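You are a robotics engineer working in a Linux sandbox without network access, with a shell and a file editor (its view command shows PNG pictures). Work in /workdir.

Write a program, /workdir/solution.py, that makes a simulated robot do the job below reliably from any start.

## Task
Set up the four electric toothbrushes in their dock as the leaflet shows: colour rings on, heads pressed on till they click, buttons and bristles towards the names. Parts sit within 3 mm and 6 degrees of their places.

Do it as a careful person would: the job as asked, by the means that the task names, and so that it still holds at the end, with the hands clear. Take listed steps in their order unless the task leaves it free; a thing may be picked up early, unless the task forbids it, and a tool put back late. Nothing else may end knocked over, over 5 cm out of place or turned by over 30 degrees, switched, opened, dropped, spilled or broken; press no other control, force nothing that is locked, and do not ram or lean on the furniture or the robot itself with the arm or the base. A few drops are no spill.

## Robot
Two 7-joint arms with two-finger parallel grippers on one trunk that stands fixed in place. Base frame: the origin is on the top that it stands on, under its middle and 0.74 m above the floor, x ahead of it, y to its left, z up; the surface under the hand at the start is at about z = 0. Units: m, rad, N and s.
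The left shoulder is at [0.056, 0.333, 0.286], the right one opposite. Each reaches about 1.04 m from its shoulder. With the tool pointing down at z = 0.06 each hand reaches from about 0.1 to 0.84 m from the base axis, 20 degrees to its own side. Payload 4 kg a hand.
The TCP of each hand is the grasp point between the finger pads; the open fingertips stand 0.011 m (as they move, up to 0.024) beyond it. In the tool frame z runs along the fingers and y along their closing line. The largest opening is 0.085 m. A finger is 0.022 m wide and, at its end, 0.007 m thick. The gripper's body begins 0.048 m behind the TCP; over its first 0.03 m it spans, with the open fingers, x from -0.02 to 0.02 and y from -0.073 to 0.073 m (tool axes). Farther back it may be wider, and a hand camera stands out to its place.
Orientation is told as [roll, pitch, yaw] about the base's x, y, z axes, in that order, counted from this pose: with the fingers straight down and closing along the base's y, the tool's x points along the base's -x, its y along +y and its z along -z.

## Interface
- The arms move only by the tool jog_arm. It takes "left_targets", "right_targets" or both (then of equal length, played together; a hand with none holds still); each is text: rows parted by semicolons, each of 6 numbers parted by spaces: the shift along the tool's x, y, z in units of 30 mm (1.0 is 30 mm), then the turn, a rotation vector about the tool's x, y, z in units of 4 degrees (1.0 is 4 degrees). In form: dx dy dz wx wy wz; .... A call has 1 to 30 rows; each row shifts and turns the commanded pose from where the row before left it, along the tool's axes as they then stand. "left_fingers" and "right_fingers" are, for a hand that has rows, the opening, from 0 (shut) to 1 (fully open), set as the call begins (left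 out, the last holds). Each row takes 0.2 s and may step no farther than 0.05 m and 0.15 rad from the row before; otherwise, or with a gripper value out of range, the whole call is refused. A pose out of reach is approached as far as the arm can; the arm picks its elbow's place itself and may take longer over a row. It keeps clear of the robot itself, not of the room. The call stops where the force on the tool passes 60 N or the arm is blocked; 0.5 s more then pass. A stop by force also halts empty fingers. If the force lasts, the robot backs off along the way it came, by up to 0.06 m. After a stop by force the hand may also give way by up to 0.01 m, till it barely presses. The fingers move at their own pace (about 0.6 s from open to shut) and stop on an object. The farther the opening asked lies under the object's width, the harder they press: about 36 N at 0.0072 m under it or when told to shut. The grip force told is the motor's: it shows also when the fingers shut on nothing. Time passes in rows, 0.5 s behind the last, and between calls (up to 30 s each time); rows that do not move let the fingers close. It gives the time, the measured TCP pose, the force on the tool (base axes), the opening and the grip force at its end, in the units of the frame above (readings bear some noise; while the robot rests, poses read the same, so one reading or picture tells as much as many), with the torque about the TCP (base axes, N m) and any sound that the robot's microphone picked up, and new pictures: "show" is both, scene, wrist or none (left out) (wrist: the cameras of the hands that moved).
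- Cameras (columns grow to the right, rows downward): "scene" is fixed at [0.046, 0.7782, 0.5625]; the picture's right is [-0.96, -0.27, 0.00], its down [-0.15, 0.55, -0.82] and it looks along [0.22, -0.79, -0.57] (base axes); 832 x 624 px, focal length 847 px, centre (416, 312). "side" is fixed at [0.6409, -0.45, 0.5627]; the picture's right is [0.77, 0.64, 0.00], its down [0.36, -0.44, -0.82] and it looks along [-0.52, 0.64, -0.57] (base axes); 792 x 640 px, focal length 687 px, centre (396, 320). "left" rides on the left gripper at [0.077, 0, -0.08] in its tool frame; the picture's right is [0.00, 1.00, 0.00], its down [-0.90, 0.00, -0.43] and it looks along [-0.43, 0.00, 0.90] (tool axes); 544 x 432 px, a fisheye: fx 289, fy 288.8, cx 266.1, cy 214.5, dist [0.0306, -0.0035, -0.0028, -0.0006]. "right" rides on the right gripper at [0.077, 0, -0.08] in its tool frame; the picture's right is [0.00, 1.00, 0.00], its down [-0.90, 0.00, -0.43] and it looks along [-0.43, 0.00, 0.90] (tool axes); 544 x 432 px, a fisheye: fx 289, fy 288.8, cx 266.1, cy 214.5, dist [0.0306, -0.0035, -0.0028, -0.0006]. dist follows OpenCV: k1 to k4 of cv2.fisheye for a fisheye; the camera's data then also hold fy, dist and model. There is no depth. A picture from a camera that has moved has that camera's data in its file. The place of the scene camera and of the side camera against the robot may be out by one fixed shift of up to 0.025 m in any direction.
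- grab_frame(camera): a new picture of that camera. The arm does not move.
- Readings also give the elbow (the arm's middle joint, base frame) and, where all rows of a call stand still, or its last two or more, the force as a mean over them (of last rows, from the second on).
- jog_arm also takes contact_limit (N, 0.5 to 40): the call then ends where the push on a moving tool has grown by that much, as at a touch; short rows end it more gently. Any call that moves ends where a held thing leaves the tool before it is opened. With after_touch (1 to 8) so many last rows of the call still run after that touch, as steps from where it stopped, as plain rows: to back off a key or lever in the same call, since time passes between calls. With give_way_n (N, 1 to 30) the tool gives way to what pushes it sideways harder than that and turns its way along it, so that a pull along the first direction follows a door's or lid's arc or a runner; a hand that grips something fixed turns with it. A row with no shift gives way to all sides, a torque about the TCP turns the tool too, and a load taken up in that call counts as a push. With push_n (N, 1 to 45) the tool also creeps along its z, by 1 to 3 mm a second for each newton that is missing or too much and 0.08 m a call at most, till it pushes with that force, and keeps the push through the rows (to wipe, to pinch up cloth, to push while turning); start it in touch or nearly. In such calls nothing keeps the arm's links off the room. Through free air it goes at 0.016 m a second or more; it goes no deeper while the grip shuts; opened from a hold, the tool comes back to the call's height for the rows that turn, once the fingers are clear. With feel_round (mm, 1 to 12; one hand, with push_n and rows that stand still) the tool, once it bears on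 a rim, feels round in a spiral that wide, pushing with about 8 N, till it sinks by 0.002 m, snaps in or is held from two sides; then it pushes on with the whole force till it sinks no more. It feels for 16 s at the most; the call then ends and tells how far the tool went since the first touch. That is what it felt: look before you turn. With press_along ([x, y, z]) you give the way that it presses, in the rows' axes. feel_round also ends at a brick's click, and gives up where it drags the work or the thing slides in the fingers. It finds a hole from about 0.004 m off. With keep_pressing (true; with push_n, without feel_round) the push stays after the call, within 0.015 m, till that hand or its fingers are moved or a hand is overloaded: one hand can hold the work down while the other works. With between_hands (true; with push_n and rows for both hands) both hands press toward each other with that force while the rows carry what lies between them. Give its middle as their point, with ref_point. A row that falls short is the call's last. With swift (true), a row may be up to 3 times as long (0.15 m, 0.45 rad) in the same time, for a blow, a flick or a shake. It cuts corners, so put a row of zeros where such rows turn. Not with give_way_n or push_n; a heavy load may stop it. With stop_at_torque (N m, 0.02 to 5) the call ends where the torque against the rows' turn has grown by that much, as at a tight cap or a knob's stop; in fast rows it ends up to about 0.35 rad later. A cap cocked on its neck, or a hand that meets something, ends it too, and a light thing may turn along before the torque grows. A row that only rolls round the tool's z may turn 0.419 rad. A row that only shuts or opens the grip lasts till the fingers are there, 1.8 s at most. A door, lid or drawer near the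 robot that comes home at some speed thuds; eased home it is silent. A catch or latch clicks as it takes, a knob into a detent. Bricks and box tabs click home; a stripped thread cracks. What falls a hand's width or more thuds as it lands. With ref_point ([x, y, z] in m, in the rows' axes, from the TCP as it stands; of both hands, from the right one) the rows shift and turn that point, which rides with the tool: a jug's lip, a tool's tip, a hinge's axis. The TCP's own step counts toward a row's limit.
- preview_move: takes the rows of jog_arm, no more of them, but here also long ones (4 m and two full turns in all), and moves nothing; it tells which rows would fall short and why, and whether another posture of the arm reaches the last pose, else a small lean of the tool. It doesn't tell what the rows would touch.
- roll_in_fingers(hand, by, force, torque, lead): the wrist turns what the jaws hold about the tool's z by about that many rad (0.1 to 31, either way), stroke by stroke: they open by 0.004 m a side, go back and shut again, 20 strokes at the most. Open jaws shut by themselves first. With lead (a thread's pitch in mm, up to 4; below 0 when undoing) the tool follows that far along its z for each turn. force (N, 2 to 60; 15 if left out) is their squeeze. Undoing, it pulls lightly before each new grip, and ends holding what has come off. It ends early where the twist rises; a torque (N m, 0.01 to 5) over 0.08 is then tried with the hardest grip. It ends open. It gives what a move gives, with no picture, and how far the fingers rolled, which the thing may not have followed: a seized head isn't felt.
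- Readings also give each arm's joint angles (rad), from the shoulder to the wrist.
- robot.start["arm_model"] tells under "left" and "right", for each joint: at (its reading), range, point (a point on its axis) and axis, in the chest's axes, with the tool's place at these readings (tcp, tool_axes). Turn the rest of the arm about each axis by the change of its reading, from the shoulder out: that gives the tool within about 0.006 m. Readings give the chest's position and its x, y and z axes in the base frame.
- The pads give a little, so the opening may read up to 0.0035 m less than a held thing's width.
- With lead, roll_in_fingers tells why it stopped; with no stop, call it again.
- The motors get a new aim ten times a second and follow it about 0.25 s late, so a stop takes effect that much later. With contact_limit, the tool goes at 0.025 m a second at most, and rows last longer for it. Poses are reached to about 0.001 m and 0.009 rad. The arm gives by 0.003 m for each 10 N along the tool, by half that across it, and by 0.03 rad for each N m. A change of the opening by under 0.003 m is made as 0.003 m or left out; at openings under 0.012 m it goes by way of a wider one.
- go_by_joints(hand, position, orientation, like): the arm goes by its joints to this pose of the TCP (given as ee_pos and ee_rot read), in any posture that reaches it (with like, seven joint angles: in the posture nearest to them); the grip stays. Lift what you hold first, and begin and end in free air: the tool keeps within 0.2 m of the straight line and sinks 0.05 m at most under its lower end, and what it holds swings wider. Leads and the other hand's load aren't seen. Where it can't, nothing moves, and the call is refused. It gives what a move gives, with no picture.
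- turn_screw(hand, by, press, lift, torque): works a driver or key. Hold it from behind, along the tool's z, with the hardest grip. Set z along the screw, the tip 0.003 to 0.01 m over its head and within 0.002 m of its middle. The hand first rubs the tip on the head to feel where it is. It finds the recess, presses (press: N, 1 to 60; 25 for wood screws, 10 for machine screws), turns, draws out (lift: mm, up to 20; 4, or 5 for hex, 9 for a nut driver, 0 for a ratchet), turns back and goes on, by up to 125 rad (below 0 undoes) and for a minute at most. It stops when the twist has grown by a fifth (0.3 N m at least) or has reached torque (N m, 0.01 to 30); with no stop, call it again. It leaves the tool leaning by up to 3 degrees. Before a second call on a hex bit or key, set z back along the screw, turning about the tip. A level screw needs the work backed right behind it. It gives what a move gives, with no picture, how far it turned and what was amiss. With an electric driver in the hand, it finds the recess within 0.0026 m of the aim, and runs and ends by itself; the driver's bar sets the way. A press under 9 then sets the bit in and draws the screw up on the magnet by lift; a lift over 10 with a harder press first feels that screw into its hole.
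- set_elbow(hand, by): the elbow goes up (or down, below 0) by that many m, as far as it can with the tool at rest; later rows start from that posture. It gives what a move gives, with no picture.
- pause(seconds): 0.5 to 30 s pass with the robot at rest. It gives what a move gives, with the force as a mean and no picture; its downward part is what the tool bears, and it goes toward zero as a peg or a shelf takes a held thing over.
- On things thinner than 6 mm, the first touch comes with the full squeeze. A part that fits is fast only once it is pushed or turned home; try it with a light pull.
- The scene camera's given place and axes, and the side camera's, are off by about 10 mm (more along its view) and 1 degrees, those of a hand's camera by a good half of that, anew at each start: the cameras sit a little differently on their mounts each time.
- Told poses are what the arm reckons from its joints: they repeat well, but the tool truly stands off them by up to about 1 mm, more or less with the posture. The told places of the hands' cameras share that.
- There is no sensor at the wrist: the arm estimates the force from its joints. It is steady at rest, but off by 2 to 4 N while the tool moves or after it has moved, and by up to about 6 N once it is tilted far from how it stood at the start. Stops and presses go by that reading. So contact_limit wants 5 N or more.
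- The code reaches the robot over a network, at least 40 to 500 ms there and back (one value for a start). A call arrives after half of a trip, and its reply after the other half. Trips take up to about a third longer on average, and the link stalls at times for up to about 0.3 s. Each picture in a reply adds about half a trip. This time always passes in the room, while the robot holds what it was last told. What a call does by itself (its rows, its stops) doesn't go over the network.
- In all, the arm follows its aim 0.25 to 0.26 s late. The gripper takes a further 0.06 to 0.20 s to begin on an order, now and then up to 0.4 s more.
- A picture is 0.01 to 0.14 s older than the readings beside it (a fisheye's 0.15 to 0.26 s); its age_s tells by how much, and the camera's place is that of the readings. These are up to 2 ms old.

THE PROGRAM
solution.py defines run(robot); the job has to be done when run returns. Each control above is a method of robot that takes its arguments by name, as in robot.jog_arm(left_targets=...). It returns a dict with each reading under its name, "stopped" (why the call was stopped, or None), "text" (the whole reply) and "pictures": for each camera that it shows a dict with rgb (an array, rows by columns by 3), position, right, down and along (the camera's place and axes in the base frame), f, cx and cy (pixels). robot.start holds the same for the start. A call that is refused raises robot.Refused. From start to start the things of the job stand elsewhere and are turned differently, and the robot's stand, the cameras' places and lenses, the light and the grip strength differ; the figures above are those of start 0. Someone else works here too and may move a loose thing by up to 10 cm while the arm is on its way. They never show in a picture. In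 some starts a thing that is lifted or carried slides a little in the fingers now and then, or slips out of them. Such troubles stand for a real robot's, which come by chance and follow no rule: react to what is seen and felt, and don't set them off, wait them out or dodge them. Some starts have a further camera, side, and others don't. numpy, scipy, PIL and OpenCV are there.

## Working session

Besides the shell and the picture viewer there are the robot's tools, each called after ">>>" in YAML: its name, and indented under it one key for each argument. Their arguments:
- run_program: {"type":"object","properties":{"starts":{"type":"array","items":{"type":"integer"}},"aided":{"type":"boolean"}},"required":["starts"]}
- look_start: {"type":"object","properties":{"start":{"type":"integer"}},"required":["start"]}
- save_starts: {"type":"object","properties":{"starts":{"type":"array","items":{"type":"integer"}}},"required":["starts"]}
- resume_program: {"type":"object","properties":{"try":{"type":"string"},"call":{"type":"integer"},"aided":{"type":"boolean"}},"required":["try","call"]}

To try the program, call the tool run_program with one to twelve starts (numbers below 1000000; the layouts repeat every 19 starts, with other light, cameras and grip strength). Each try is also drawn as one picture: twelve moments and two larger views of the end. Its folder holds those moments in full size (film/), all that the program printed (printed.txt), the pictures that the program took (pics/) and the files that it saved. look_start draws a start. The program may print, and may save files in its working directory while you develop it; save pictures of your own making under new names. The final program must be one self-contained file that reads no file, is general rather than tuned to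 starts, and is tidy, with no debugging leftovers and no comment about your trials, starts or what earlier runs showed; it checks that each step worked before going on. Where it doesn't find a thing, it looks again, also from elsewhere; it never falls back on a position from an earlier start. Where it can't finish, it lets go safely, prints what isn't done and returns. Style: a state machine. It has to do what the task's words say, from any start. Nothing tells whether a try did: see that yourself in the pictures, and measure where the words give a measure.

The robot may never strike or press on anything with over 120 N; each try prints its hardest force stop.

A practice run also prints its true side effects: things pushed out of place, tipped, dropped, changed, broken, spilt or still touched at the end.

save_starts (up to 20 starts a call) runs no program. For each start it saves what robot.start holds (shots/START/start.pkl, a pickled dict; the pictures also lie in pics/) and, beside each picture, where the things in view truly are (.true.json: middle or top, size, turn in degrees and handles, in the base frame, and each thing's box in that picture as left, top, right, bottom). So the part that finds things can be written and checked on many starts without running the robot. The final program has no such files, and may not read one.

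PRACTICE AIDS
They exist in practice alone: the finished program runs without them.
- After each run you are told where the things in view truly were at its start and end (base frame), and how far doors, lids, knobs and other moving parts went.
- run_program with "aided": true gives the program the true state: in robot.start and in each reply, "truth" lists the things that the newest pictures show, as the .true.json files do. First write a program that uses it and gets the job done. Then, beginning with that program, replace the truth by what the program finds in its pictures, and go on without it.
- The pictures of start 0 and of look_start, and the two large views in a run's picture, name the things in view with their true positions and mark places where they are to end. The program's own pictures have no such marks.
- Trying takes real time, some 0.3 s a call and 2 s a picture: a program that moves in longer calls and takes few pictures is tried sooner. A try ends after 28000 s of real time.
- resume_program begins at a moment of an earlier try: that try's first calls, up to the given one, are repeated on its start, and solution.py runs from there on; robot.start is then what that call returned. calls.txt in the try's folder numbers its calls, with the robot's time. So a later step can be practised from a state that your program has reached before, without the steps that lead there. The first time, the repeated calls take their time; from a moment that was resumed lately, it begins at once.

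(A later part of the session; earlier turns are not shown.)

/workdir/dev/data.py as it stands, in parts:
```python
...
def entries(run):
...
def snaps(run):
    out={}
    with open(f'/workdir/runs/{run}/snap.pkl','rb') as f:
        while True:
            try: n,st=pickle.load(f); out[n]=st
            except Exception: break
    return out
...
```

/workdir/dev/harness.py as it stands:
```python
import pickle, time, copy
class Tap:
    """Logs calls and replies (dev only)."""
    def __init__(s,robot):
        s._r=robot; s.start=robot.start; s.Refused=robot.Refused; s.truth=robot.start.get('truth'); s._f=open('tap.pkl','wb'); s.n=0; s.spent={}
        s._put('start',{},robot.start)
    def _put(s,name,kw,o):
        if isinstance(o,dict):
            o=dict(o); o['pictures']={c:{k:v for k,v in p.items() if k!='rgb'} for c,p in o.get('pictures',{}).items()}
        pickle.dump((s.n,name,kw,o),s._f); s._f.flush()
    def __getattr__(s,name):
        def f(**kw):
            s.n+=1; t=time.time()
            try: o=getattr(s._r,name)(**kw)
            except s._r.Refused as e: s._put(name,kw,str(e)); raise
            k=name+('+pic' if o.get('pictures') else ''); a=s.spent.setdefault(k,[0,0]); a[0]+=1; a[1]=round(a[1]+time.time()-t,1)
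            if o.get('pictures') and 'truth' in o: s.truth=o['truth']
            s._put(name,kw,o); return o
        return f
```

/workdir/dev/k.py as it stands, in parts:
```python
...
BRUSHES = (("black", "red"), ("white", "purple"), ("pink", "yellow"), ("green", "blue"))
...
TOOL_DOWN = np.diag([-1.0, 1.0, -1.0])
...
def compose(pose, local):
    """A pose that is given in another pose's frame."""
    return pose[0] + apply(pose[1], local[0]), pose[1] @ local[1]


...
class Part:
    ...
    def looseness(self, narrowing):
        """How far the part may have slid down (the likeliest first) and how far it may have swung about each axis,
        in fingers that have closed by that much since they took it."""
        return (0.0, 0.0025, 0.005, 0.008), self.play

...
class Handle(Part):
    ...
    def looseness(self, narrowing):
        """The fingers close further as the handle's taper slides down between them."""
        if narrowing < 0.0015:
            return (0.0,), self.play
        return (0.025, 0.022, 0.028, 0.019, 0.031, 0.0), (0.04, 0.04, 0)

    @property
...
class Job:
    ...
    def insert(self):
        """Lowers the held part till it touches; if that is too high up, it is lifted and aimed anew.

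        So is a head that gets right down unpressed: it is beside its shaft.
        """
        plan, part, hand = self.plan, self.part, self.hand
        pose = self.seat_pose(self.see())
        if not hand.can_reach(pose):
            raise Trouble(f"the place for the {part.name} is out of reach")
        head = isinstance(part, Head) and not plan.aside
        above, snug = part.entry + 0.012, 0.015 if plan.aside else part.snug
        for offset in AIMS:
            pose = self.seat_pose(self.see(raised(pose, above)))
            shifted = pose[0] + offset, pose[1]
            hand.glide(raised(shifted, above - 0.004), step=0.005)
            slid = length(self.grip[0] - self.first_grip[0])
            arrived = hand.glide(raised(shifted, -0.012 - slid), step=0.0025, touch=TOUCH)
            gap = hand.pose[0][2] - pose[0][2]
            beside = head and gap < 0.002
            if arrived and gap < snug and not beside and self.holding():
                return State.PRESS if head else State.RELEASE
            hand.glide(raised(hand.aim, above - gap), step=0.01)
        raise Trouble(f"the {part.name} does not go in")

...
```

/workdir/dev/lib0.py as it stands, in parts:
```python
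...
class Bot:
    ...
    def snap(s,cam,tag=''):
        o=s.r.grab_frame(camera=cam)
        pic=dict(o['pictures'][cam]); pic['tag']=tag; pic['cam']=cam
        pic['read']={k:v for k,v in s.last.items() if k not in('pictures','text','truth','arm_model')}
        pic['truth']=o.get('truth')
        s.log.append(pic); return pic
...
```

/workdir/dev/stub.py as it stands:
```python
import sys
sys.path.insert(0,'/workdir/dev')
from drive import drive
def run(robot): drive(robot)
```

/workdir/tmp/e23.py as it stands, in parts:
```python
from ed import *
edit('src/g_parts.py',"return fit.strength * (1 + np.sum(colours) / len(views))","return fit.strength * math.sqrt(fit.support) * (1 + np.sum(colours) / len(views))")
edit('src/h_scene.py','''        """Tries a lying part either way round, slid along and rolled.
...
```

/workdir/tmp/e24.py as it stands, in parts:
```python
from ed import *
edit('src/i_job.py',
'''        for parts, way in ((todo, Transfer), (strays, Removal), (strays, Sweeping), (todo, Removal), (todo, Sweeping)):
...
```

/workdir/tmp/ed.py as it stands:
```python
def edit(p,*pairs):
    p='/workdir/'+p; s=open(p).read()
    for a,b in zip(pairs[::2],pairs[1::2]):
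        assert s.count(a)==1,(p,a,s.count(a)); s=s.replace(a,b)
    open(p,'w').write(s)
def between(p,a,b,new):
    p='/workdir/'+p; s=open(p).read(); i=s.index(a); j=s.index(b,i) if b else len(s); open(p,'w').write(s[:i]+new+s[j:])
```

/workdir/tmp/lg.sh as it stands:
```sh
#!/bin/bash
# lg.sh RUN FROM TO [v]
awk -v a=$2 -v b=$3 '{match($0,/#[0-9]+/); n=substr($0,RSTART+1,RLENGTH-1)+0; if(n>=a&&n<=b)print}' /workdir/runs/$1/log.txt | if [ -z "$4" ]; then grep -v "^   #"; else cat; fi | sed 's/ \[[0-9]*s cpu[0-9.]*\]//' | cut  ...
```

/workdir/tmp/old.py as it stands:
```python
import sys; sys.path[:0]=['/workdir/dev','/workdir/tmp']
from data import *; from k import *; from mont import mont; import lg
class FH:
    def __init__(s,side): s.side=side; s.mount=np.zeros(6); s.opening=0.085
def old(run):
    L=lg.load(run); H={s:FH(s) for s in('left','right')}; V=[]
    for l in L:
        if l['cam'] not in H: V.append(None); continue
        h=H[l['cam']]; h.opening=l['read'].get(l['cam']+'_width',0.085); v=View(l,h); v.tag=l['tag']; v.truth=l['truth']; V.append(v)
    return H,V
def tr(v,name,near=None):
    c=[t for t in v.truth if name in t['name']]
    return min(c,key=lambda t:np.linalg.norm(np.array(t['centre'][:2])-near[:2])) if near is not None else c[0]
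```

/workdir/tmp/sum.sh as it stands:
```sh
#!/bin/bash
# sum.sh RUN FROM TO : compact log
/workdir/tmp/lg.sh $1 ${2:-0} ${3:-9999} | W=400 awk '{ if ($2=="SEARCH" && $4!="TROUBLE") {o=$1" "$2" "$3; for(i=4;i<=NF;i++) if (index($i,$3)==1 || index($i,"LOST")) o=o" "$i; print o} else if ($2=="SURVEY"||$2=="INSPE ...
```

```bash
cd /workdir && cp solution.py dev/solution_030.py && cat dev/replay.py; cat > solution.py <<'E'
def run(robot):
    def show(o):
        print(o['text'][:900].replace('\n',' | '))
        for t in o.get('truth') or []:
            if 'white tooth' in t['name']: print(t)
    show(robot.jog_arm(right_targets='0 0 0 0 0 0; 0 0 0 0 0 0',show='both'))
E
```

```text
import pickle,os,cv2
RUN,A,B='024_start76',42,61
def run(robot):
    f=open(f'/workdir/runs/{RUN}/tap.pkl','rb'); os.makedirs('re',exist_ok=True); worst=0
    while True:
        n,name,kw,o=pickle.load(f)
        if n>B: break
        if n<=A or name=='preview_move' or isinstance(o,str): continue
        r=getattr(robot,name)(**kw); worst=max(worst,max(abs(a-b) for s in('left','right') for a,b in zip(r[s+'_ee_pos'],o[s+'_ee_pos'])))
        for c,p in r.get('pictures',{}).items(): cv2.imwrite(f're/{n}_{c}.png',p['rgb'][:,:,::-1])
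    print('worst',worst)
```

>>> resume_program:
  try: "030_start86"
  call: 80
  aided: true

```text
start 86: the program ran to its end; ended at 253 s after 1 calls; force stops 0; side effects: tb handle2 is still touched; picture: runs/031_start86/film.png
truly, at the start (base frame, m): toothbrush dock middle [0.208, 0.109, 0.017], turned -88.0 degrees; black toothbrush handle middle [0.299, 0.362, 0.085], turned -45.0 degrees; red brush ring middle [0.056, 0.175, 0.004], turned -2.0 degrees; white toothbrush handle middle [0.255, 0.288, 0.085], turned -83.0 degrees; purple brush ring middle [0.305, 0.156, 0.004], turned -179.0 degrees; pink toothbrush handle middle [0.153, 0.313, 0.085], turned -69.0 degrees; yellow brush ring middle [0.104, -0.033, 0.004], turned 176.0 degrees; green toothbrush handle middle [0.135, 0.397, 0.085], turned -112.0 degrees; blue brush ring middle [0.111, 0.102, 0.004], turned 69.0 degrees; fresh brush head middle [0.258, -0.068, 0.05], turned -98.0 degrees; fresh brush head middle [0.252, -0.107, 0.05], turned -98.0 degrees; fresh brush head middle [0.247, -0.147, 0.05], turned -98.0 degrees; fresh brush head middle [0.241, -0.186, 0.05], turned -98.0 degrees; leaflet middle [0.486, 0.12, 0.133], turned -78.0 degrees; brush head holder middle [0.252, -0.127, 0.014], turned -98.0 degrees; ninth socket switch middle [0.759, -0.305, 0.287], turned to -7.0 degrees (shut -7.0, open 7.0)
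truly, at the end (base frame, m): toothbrush dock middle [0.208, 0.109, 0.017], turned -88.0 degrees; black toothbrush handle middle [0.213, 0.2, 0.105], turned -89.0 degrees; red brush ring middle [0.056, 0.175, 0.004], turned -2.0 degrees; white toothbrush handle middle [0.214, 0.14, 0.105], turned -86.0 degrees; purple brush ring middle [0.305, 0.156, 0.004], turned -179.0 degrees; pink toothbrush handle middle [0.153, 0.313, 0.085], turned -69.0 degrees; yellow brush ring middle [0.104, -0.033, 0.004], turned 176.0 degrees; green toothbrush handle middle [0.135, 0.397, 0.085], turned -112.0 degrees; blue brush ring middle [0.111, 0.102, 0.004], turned 69.0 degrees; fresh brush head middle [0.258, -0.068, 0.05], turned -98.0 degrees; fresh brush head middle [0.252, -0.107, 0.05], turned -98.0 degrees; fresh brush head middle [0.247, -0.147, 0.05], turned -98.0 degrees; fresh brush head middle [0.241, -0.186, 0.05], turned -98.0 degrees; leaflet middle [0.486, 0.12, 0.133], turned -78.0 degrees; brush head holder middle [0.252, -0.127, 0.014], turned -98.0 degrees
truly, parts that move: ninth socket switch turns from -7 (shut) to 7 (open) degrees: -7 at the start, -7 to -7 on the way, -7 at the end
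t: 252.4 | left_ee_pos: [0.1988, 0.2858, 0.9785] | left_ee_rot: [-0.056, 1.545, 2.785] | left_force: [1.3, -0.5, 2.1] | left_mean force: [1.4, -0.48, 2.0] | left_torque: [0.13, 0.3, 0.14] | left_width: 0.0424 | left_grasp_force: 0.0 | left_joint angles: [0.295, -0.408, 0.01, 0.417, -0.016, 1.588, 0.005] | left_elbow: [-0.098, 0.384, 0.6721] | right_ee_pos: [0.2146, 0.1378, 0.1675] | right_ee_rot: [0.004, 0.262, -1.537] | right_force: [-1.7, -0.9, 0.9] | right_mean force: [-1.69, -0.92, 0.93] | right_torque: [0.22, -0.21, 0.06] | right_width: 0.0244 | right_grasp_force: 42.4 | right_joint angles: [1.162, 0.435, -0.031, 1.831, -0.148, 0.639, 0.524] | right_elbow: [0.1351, -0.1699, 0.6679] | right joints allow a turn about the tool's z of: [4.363, -3.665] | chest position: [-0.0001, 0.0, 0.2857] | chest axes: [[1.0, 0.0, 0.0], [0.0, 1.0, 0.0], [0.0, 0.0, 1.0]]
{'name': 'white toothbrush handle', 'centre': [0.214, 0.14, 0.105], 'size': [0.027, 0.027, 0.17], 'yaw': -86.0, 'tilt': 1, 'foot_top_z': [0.02, 0.19]}
```

```bash
cd /workdir && cp dev/solution_030.py solution.py && cd tmp && export OPENBLAS_NUM_THREADS=1 && cat > a8.py <<'E'
"""narrowing against true slide for held handles"""
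from old import *
import drive,collections
rows=[]
for d in sorted(glob.glob('/workdir/runs/0*/snap.pkl')):
    run=d.split('/')[-2]
    if int(run[:3])<15: continue
    S=snaps(run); first=None; E=entries(run); last={}
    for j,(n,nm,kw,o) in enumerate(E):
        if not isinstance(o,dict) or 'left_width' not in o: continue
        for s in('left','right'):
            if kw.get(s+'_fingers')==0: last[s]=(o[s+'_width'],n)
        st=S.get(n)
        if st and st['held'] is not None and st['held']<4 and o.get('pictures') and o.get('truth') and st.get('first_grip') is not None:
            s=[c for c in o['pictures'] if c in('left','right')][0]; t=[t for t in o['truth'] if t['name'].startswith(BRUSHES[st['held']][0]+' tooth')]
            if not t or t[0]['tilt']>10 or o[s+'_width']<0.005: continue
            R=Rotation.from_euler('xyz',o[s+'_ee_rot']).as_matrix()@TOOL_DOWN; p,a=compose((np.array(o[s+'_ee_pos']),R),st['first_grip'])
            if a[2,2]<0.98: continue
            rows.append((run,n,last[s][1],round((p[2]+0.085-t[0]['centre'][2])*1000),round(last[s][0]*1000,1),round((last[s][0]-o[s+'_width'])*1000,1),round(np.degrees(math.acos(min(1,-R[2,2])))),t[0]['tilt']))
print(len(rows)); print(sorted(collections.Counter(r[5] for r in rows if abs(r[3])<4).items())); print(sorted(collections.Counter(r[4] for r in rows).items()))
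seen=set()
for r in rows:
    if abs(r[3])>=4 and (r[0],r[2],r[3]//2) not in seen: seen.add((r[0],r[2],r[3]//2)); print(r)
E
python3 a8.py
```

```text
595
[(0.0, 510), (0.2, 1), (0.3, 16), (0.4, 4), (0.6, 2), (0.7, 2), (0.9, 7), (2.1, 11)]
[(22.7, 5), (22.8, 9), (23.1, 6), (23.2, 6), (23.5, 3), (23.6, 6), (23.7, 2), (23.9, 68), (24.0, 51), (24.1, 111), (24.3, 1), (24.4, 20), (24.8, 151), (24.9, 29), (25.0, 6), (25.1, 3), (25.2, 30), (25.3, 6), (25.5, 27), (25.6, 10), (25.7, 3), (25.8, 6), (25.9, 2), (26.0, 13), (26.3, 2), (26.4, 8), (26.9, 11)]
('015_start44', 235, 233, 22, 25.5, 3.5, 15, 4)
('015_start44', 276, 233, 21, 25.5, 3.5, 15, 3)
('015_start50', 86, 80, 27, 24.1, 3.8, 1, 0)
('015_start51', 68, 66, 27, 24.0, 3.3, 0, 0)
('016_start45', 127, 125, 25, 24.8, 2.1, 30, 3)
('016_start45', 131, 125, 26, 24.8, 2.1, 30, 0)
('016_start56', 88, 82, 4, 25.2, 0.3, 14, 3)
('016_start62', 75, 73, 24, 24.8, 2.3, 15, 0)
('016_start62', 273, 218, 15, 24.8, 2.3, 47, 2)
('016_start62', 277, 218, 16, 24.8, 2.3, 46, 2)
('017_start64', 46, 44, 20, 24.1, 1.2, 45, 1)
('017_start68', 59, 57, 24, 24.1, 3.4, 0, 1)
('020_start65', 110, 105, -4, 25.6, 0.0, 55, 0)
```

```bash
cd /workdir/tmp && export OPENBLAS_NUM_THREADS=1 && cat > e25.py <<'E'
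from ed import *
edit('src/g_parts.py','''        if narrowing < 0.0015:
            return (0.0,), self.play
        return (0.025, 0.022, 0.028, 0.019, 0.031, 0.0), (0.04, 0.04, 0)
''','''        if narrowing < 0.0002:
            return (0.0,), self.play
        likeliest = np.interp(narrowing, (0.0007, 0.0012, 0.003), (0.0, 0.018, 0.025))
        return sorted(np.arange(0, 0.032, 0.003), key=lambda sag: abs(sag - likeliest)), (0.04, 0.04, 0)
''')
edit('src/i_job.py','''        above, snug = part.entry + 0.012, 0.015 if plan.aside else part.snug
''','''        sags, _ = part.looseness(self.first_width - hand.opening)
        above, snug = part.entry + max(0.012, max(sags) + 0.004), 0.04 if plan.aside else part.snug
''')
E
python3 e25.py && cd .. && cat src/*.py > dev/k.py && cp dev/stub.py solution.py
```

```text
(no output)
```

>>> run_program:
  starts: [86,82,83]
  aided: true

```text
start 86: the program ran to its end; ended at 817 s after 359 calls; force stops 0; side effects: none; picture: runs/032_start86/film.png
truly, at the start (base frame, m): toothbrush dock middle [0.208, 0.109, 0.017], turned -88.0 degrees; black toothbrush handle middle [0.299, 0.362, 0.085], turned -45.0 degrees; red brush ring middle [0.056, 0.175, 0.004], turned -2.0 degrees; white toothbrush handle middle [0.255, 0.288, 0.085], turned -83.0 degrees; purple brush ring middle [0.305, 0.156, 0.004], turned -179.0 degrees; pink toothbrush handle middle [0.153, 0.313, 0.085], turned -69.0 degrees; yellow brush ring middle [0.104, -0.033, 0.004], turned 176.0 degrees; green toothbrush handle middle [0.135, 0.397, 0.085], turned -112.0 degrees; blue brush ring middle [0.111, 0.102, 0.004], turned 69.0 degrees; fresh brush head middle [0.258, -0.068, 0.05], turned -98.0 degrees; fresh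 brush head middle [0.252, -0.107, 0.05], turned -98.0 degrees; fresh brush head middle [0.247, -0.147, 0.05], turned -98.0 degrees; fresh brush head middle [0.241, -0.186, 0.05], turned -98.0 degrees; leaflet middle [0.486, 0.12, 0.133], turned -78.0 degrees; brush head holder middle [0.252, -0.127, 0.014], turned -98.0 degrees; ninth socket switch middle [0.759, -0.305, 0.287], turned to -7.0 degrees (shut -7.0, open 7.0)
truly, at the end (base frame, m): toothbrush dock middle [0.208, 0.109, 0.017], turned -88.0 degrees; black toothbrush handle middle [0.213, 0.2, 0.105], turned -88.0 degrees; red brush ring middle [0.213, 0.2, 0.164], turned 1.0 degrees; white toothbrush handle middle [0.215, 0.14, 0.105], turned -87.0 degrees; purple brush ring middle [0.215, 0.139, 0.164], turned -175.0 degrees; pink toothbrush handle middle [0.217, 0.079, 0.105], turned -89.0 degrees; yellow brush ring middle [0.217, 0.079, 0.164], turned -151.0 degrees; green toothbrush handle middle [0.219, 0.02, 0.105], turned -88.0 degrees; blue brush ring middle [0.219, 0.019, 0.164], turned -4.0 degrees; fresh brush head middle [0.213, 0.139, 0.208], turned -88.0 degrees; fresh brush head middle [0.217, 0.02, 0.206], turned -87.0 degrees; fresh brush head middle [0.211, 0.2, 0.207], turned -89.0 degrees; fresh brush head middle [0.215, 0.079, 0.207], turned -90.0 degrees
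truly, parts that move: ninth socket switch turns from -7 (shut) to 7 (open) degrees: -7 at the start, -7 to -7 on the way, -7 at the end
All four toothbrushes are set up.
1075s cpu 73 calls 359

start 82: the program ran to its end; ended at 802 s after 328 calls; force stops 0; side effects: none; picture: runs/032_start82/film.png
truly, at the start (base frame, m): toothbrush dock middle [0.34, -0.245, 0.017], turned -5.0 degrees; black toothbrush handle middle [0.07, -0.205, 0.085], turned -48.0 degrees; red brush ring middle [0.627, -0.555, 0.004], turned 86.0 degrees; white toothbrush handle middle [0.177, -0.137, 0.085], turned -81.0 degrees; purple brush ring middle [0.305, -0.457, 0.004], turned 141.0 degrees; pink toothbrush handle middle [0.131, -0.195, 0.085], turned 18.0 degrees; yellow brush ring middle [0.388, -0.47, 0.004], turned -143.0 degrees; green toothbrush handle middle [0.072, -0.057, 0.085], turned -25.0 degrees; blue brush ring middle [0.563, -0.338, 0.004], turned -145.0 degrees; fresh brush head middle [0.452, -0.427, 0.05], turned -22.0 degrees; fresh brush head middle [0.489, -0.442, 0.05], turned -22.0 degrees; fresh brush head middle [0.527, -0.456, 0.05], turned -22.0 degrees; fresh brush head middle [0.564, -0.471, 0.05], turned -22.0 degrees; leaflet middle [0.566, -0.069, 0.133], turned -56.0 degrees; brush head holder middle [0.509, -0.447, 0.014], turned -22.0 degrees
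truly, at the end (base frame, m): toothbrush dock middle [0.34, -0.245, 0.017], turned -5.0 degrees; black toothbrush handle middle [0.252, -0.229, 0.105], turned -6.0 degrees; red brush ring middle [0.251, -0.229, 0.164], turned -117.0 degrees; white toothbrush handle middle [0.311, -0.233, 0.105], turned -4.0 degrees; purple brush ring middle [0.311, -0.234, 0.164], turned -178.0 degrees; pink toothbrush handle middle [0.371, -0.24, 0.105], turned -6.0 degrees; yellow brush ring middle [0.371, -0.239, 0.164], turned -86.0 degrees; green toothbrush handle middle [0.43, -0.244, 0.105], turned -7.0 degrees; blue brush ring middle [0.431, -0.243, 0.164], turned -134.0 degrees; fresh brush head middle [0.252, -0.231, 0.206], turned -5.0 degrees; fresh brush head middle [0.311, -0.235, 0.207], turned -5.0 degrees; fresh brush head middle [0.431, -0.246, 0.207], turned -6.0 degrees; fresh brush head middle [0.371, -0.242, 0.208], turned -3.0 degrees
All four toothbrushes are set up.
1056s cpu 90 calls 328

start 83: the program ran to its end; ended at 1283 s after 498 calls; force stops 0; side effects: none; picture: runs/032_start83/film.png
truly, at the start (base frame, m): toothbrush dock middle [0.249, 0.211, 0.017], turned 10.0 degrees; black toothbrush handle middle [0.16, 0.37, 0.085], turned -59.0 degrees; red brush ring middle [0.314, 0.053, 0.004], turned -110.0 degrees; white toothbrush handle middle [0.298, 0.354, 0.085], turned -130.0 degrees; purple brush ring middle [0.146, -0.171, 0.004], turned -13.0 degrees; pink toothbrush handle middle [0.226, 0.376, 0.085], turned -74.0 degrees; yellow brush ring middle [0.207, 0.033, 0.004], turned 12.0 degrees; green toothbrush handle middle [0.182, 0.315, 0.085], turned -111.0 degrees; blue brush ring middle [0.254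, 0.094, 0.004], turned 63.0 degrees; fresh brush head middle [0.25, -0.068, 0.05], turned -87.0 degrees; fresh brush head middle [0.252, -0.108, 0.05], turned -87.0 degrees; fresh brush head middle [0.254, -0.147, 0.05], turned -87.0 degrees; fresh brush head middle [0.256, -0.187, 0.05], turned -87.0 degrees; leaflet middle [0.558, 0.15, 0.133], turned -94.0 degrees; brush head holder middle [0.255, -0.127, 0.014], turned -87.0 degrees
truly, at the end (base frame, m): toothbrush dock middle [0.249, 0.211, 0.017], turned 10.0 degrees; black toothbrush handle middle [0.159, 0.204, 0.105], turned 10.0 degrees; red brush ring middle [0.159, 0.204, 0.164], turned -40.0 degrees; white toothbrush handle middle [0.218, 0.213, 0.105], turned 13.0 degrees; purple brush ring middle [0.218, 0.214, 0.164], turned 133.0 degrees; pink toothbrush handle middle [0.277, 0.224, 0.105], turned 10.0 degrees; yellow brush ring middle [0.276, 0.224, 0.164], turned 5.0 degrees; green toothbrush handle middle [0.337, 0.233, 0.105], turned 12.0 degrees; blue brush ring middle [0.336, 0.233, 0.164], turned 89.0 degrees; fresh brush head middle [0.218, 0.211, 0.207], turned 8.0 degrees; fresh brush head middle [0.277, 0.222, 0.207], turned 7.0 degrees; fresh brush head middle [0.159, 0.202, 0.207], turned 7.0 degrees; fresh brush head middle [0.338, 0.231, 0.207], turned 7.0 degrees
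truly, parts that move: ninth socket switch turns from -7 (shut) to 7 (open) degrees: -7 at the start, -7 to -7 on the way, -7 at the end; tenth socket switch turns from -7 (shut) to 7 (open) degrees: 7 at the start, 7 to 7 on the way, 7 at the end
#199 Trouble in GRASP: something is not where it was
All four toothbrushes are set up.
1691s cpu 349 calls 498
```

```bash
cd /workdir/tmp && W=170 ./sum.sh 032_start83 0 700 | cut -c1-330 | head -40; grep -h "held" ../runs/032_start8[26]/log.txt | head -30 | cut -c1-60 | paste - - - ; ls ../runs/030_start86/pics | grep png | sed -n 1,45p | tr '\n' ' '; cat ../runs/030_start86/pics/020_*.json
```

```text
#0-23 SURVEY -; #23-32 SEARCH Ri3 Ri3(-0,-0,-0)
#32-37 INSPECT Ha0; #37-39 INSPECT Ha0; #39-41 INSPECT Ha2; #41-43 INSPECT Ha3; #43-43 Ha1 left c4.4 p60 ; gap 0.5; REL (2,0,-0,1°)
#70-70 Ha2 left c3.7 p30 ; gap 0.7; REL (-0,0,-0,-0°)
#93-93 Ha3 left c12.3 p45 ; gap 0.6; REL (0,1,-0,-2°)
#115-115 Ha0 right c14.1 p30 ; gap 1.4; REL (-2,-0,-0,-1°)
#142-146 INSPECT Ha0; #146-148 INSPECT Ha1; #148-148 Ha0 right c1.2 p0 ; gap 1.0; REL (0,1,-0,-1°)
#169-172 INSPECT Ha0; #172-172 Ha1 right c1.1 p0 ; gap 0.8; REL (-0,1,-0,-3°)
#193-196 INSPECT Ha1; #196-196 Ha3 right c2.1 p15 ; #196-199 GRASP Ha3 TROUBLE something is not where it was
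#200-209 SEARCH Ha2 Ha2(-0,-0,0,-1°) Ha3LOST
#209-229 SEARCH Ha3 Ha3(1,1,1,42°)
#229-231 INSPECT Ha2; #231-233 INSPECT Ha3; #233-233 Ha3 left c1.6 p15 ; gap 0.5; REL (0,1,-1,-2°)
#254-257 INSPECT Ha3; #257-257 Ri0 right c1.3 p0 ; gap 0.3; REL (-2,1,-1)
#281-281 Ri1 right c2.4 p30 ; gap 1.3; REL (0,0,-1)
#303-303 Ri2 right c0.5 p0 ; gap 1.1; REL (-2,1,-1)
#324-324 Ri3 right c0.6 p0 ; gap 0.7; REL (-1,0,-1)
#345-371 SEARCH Ri3 Ri3(0,0,0)
#371-371 He0 left c3.6 p15 ; gap 8.0; PRESS True; REL (0,-0,-1,3°)
#399-399 He1 left c2.9 p0 ; gap 13.5; PRESS True; REL (-0,0,-1,1°,tilt2/0)
#431-431 He2 left c0.7 p0 ; gap 13.9; PRESS True; REL (0,0,-1,3°,tilt2/0)
#463-463 He3 left c0.5 p0 ; gap 11.8; PRESS True; REL (-2,1,-2,3°)
#493-496 VERIFY He3; 
   #41 held (0,-1,-0,1°) grip [ 28.6   0.4 123.8]	   #43 held (1,-1,-0,1°) grip [ 28.6   0.3 123.8]	   #45 held (1,-1,-0,1°) grip [ 28.6   0.2 123.8]
   #62 held (1,1,-1,-1°) grip [-29.3   0.4 125.3]	   #64 held (-0,1,-1,-1°) grip [-29.2   0.1 125.2]	   #66 held (-0,1,-1,-1°) grip [-29.    0.2 125.5]
   #83 held (1,-0,0,1°) grip [ 30.7   0.5 124.6]	   #85 held (0,0,0,1°) grip [ 30.7   0.6 124.7]	   #87 held (1,-0,-0,1°) grip [ 30.6   0.6 124.7]
   #104 held (0,0,-0,0°) grip [-31.    0.6 123.9]	   #106 held (0,1,0,-0°) grip [-30.8   0.6 124.2]	   #108 held (0,1,1,2°,tilt4/4) grip [-30.9  -7.4 125.7]
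   #132 held (0,0,1) grip [ 7.8 -0.  26.2]	   #135 held (0,2,1) grip [ 8.2  0.2 28.2]	   #137 held (1,1,1) grip [ 8.2  0.2 28.1]
   #154 held (-1,1,0) grip [ 6.4  0.3 26.7]	   #156 held (-1,0,-1) grip [ 5.6  0.3 27.9]	   #158 held (-1,1,0,tilt5/4) grip [ 6.4  0.1 26.6]
   #175 held (-0,0,-1) grip [ 0.3 -0.5 25.9]	   #177 held (-0,-1,-2) grip [-0.6 -0.9 27.9]	   #179 held (0,-1,-4,tilt5/4) grip [-1.7 -0.7 29.1]
   #196 held (-1,0,-1) grip [-0.6  0.3 25.9]	   #198 held (-1,1,-0) grip [-0.6 -0.1 25.9]	   #200 held (-1,1,-1) grip [-0.6 -0.2 25.9]
   #217 held (-1,2,-1,-2°) grip [ 0.  -0.2 87.3]	   #219 held (-0,1,0,-0°,tilt3/3) grip [ 0.5 -4.1 85.3]	   #221 held (-0,1,-0,-1°) grip [ 0.1 -4.2 86.2]
   #249 held (-0,2,-1,-2°) grip [-0.6 -0.8 87.5]	   #251 held (-0,1,1,1°) grip [-0.2 -0.7 86.5]	   #253 held (-1,2,-0,1°) grip [-0.3 -0.7 86.8]
000_left.png 000_right.png 000_scene.png 000_side.png 008_left.png 009_left.png 013_left.png 015_left.png 017_left.png 018_left.png 025_right.png 026_right.png 030_right.png 032_right.png 034_right.png 035_right.png 039_right.png 046_left.png 049_left.png 051_left.png 056_left.png 060_left.png 062_left.png 066_left.png 070_left.png 073_left.png 075_left.png 081_left.png 088_right.png 090_right.png 094_right.png 098_right.png 101_right.png 103_right.png 107_right.png 112_right.png 116_right.png 121_right.png 125_right.png 129_right.png 134_right.png 138_right.png 143_right.png 147_right.png 151_right.png cat: '../runs/030_start86/pics/020_*.json': No such file or directory
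```

```bash
cd /workdir; ls; ls src dev; wc -l src/*.py; diff <(cat src/*.py) dev/solution_030.py
```

```text
dev
pics
runs
shots
solution.py
src
src_bak1
src_bak2
src_bak3
src_bak4
src_bak5
src_bak6
start0
tmp
dev:
__pycache__
cfg.py
data.py
drive.py
exp1.py
harness.py
k.py
kin0.py
lay.py
lib0.py
mess.py
replay.py
solution_030.py
stub.py
stub_mess.py
vis0.py

src:
a_head.py
b_kin.py
c_hand.py
d_view.py
e_fit.py
f_find.py
g_parts.py
h_scene.py
i_job.py
   135 src/a_head.py
   274 src/b_kin.py
   136 src/c_hand.py
   134 src/d_view.py
   243 src/e_fit.py
   110 src/f_find.py
   317 src/g_parts.py
   607 src/h_scene.py
   501 src/i_job.py
  2457 total
1241c1241
<         if narrowing < 0.0002:
---
>         if narrowing < 0.0015:
1243,1244c1243
<         likeliest = np.interp(narrowing, (0.0007, 0.0012, 0.003), (0.0, 0.018, 0.025))
<         return sorted(np.arange(0, 0.032, 0.003), key=lambda sag: abs(sag - likeliest)), (0.04, 0.04, 0)
---
>         return (0.025, 0.022, 0.028, 0.019, 0.031, 0.0), (0.04, 0.04, 0)
2334,2335c2333
<         sags, _ = part.looseness(self.first_width - hand.opening)
<         above, snug = part.entry + max(0.012, max(sags) + 0.004), 0.04 if plan.aside else part.snug
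---
>         above, snug = part.entry + 0.012, 0.015 if plan.aside else part.snug
```

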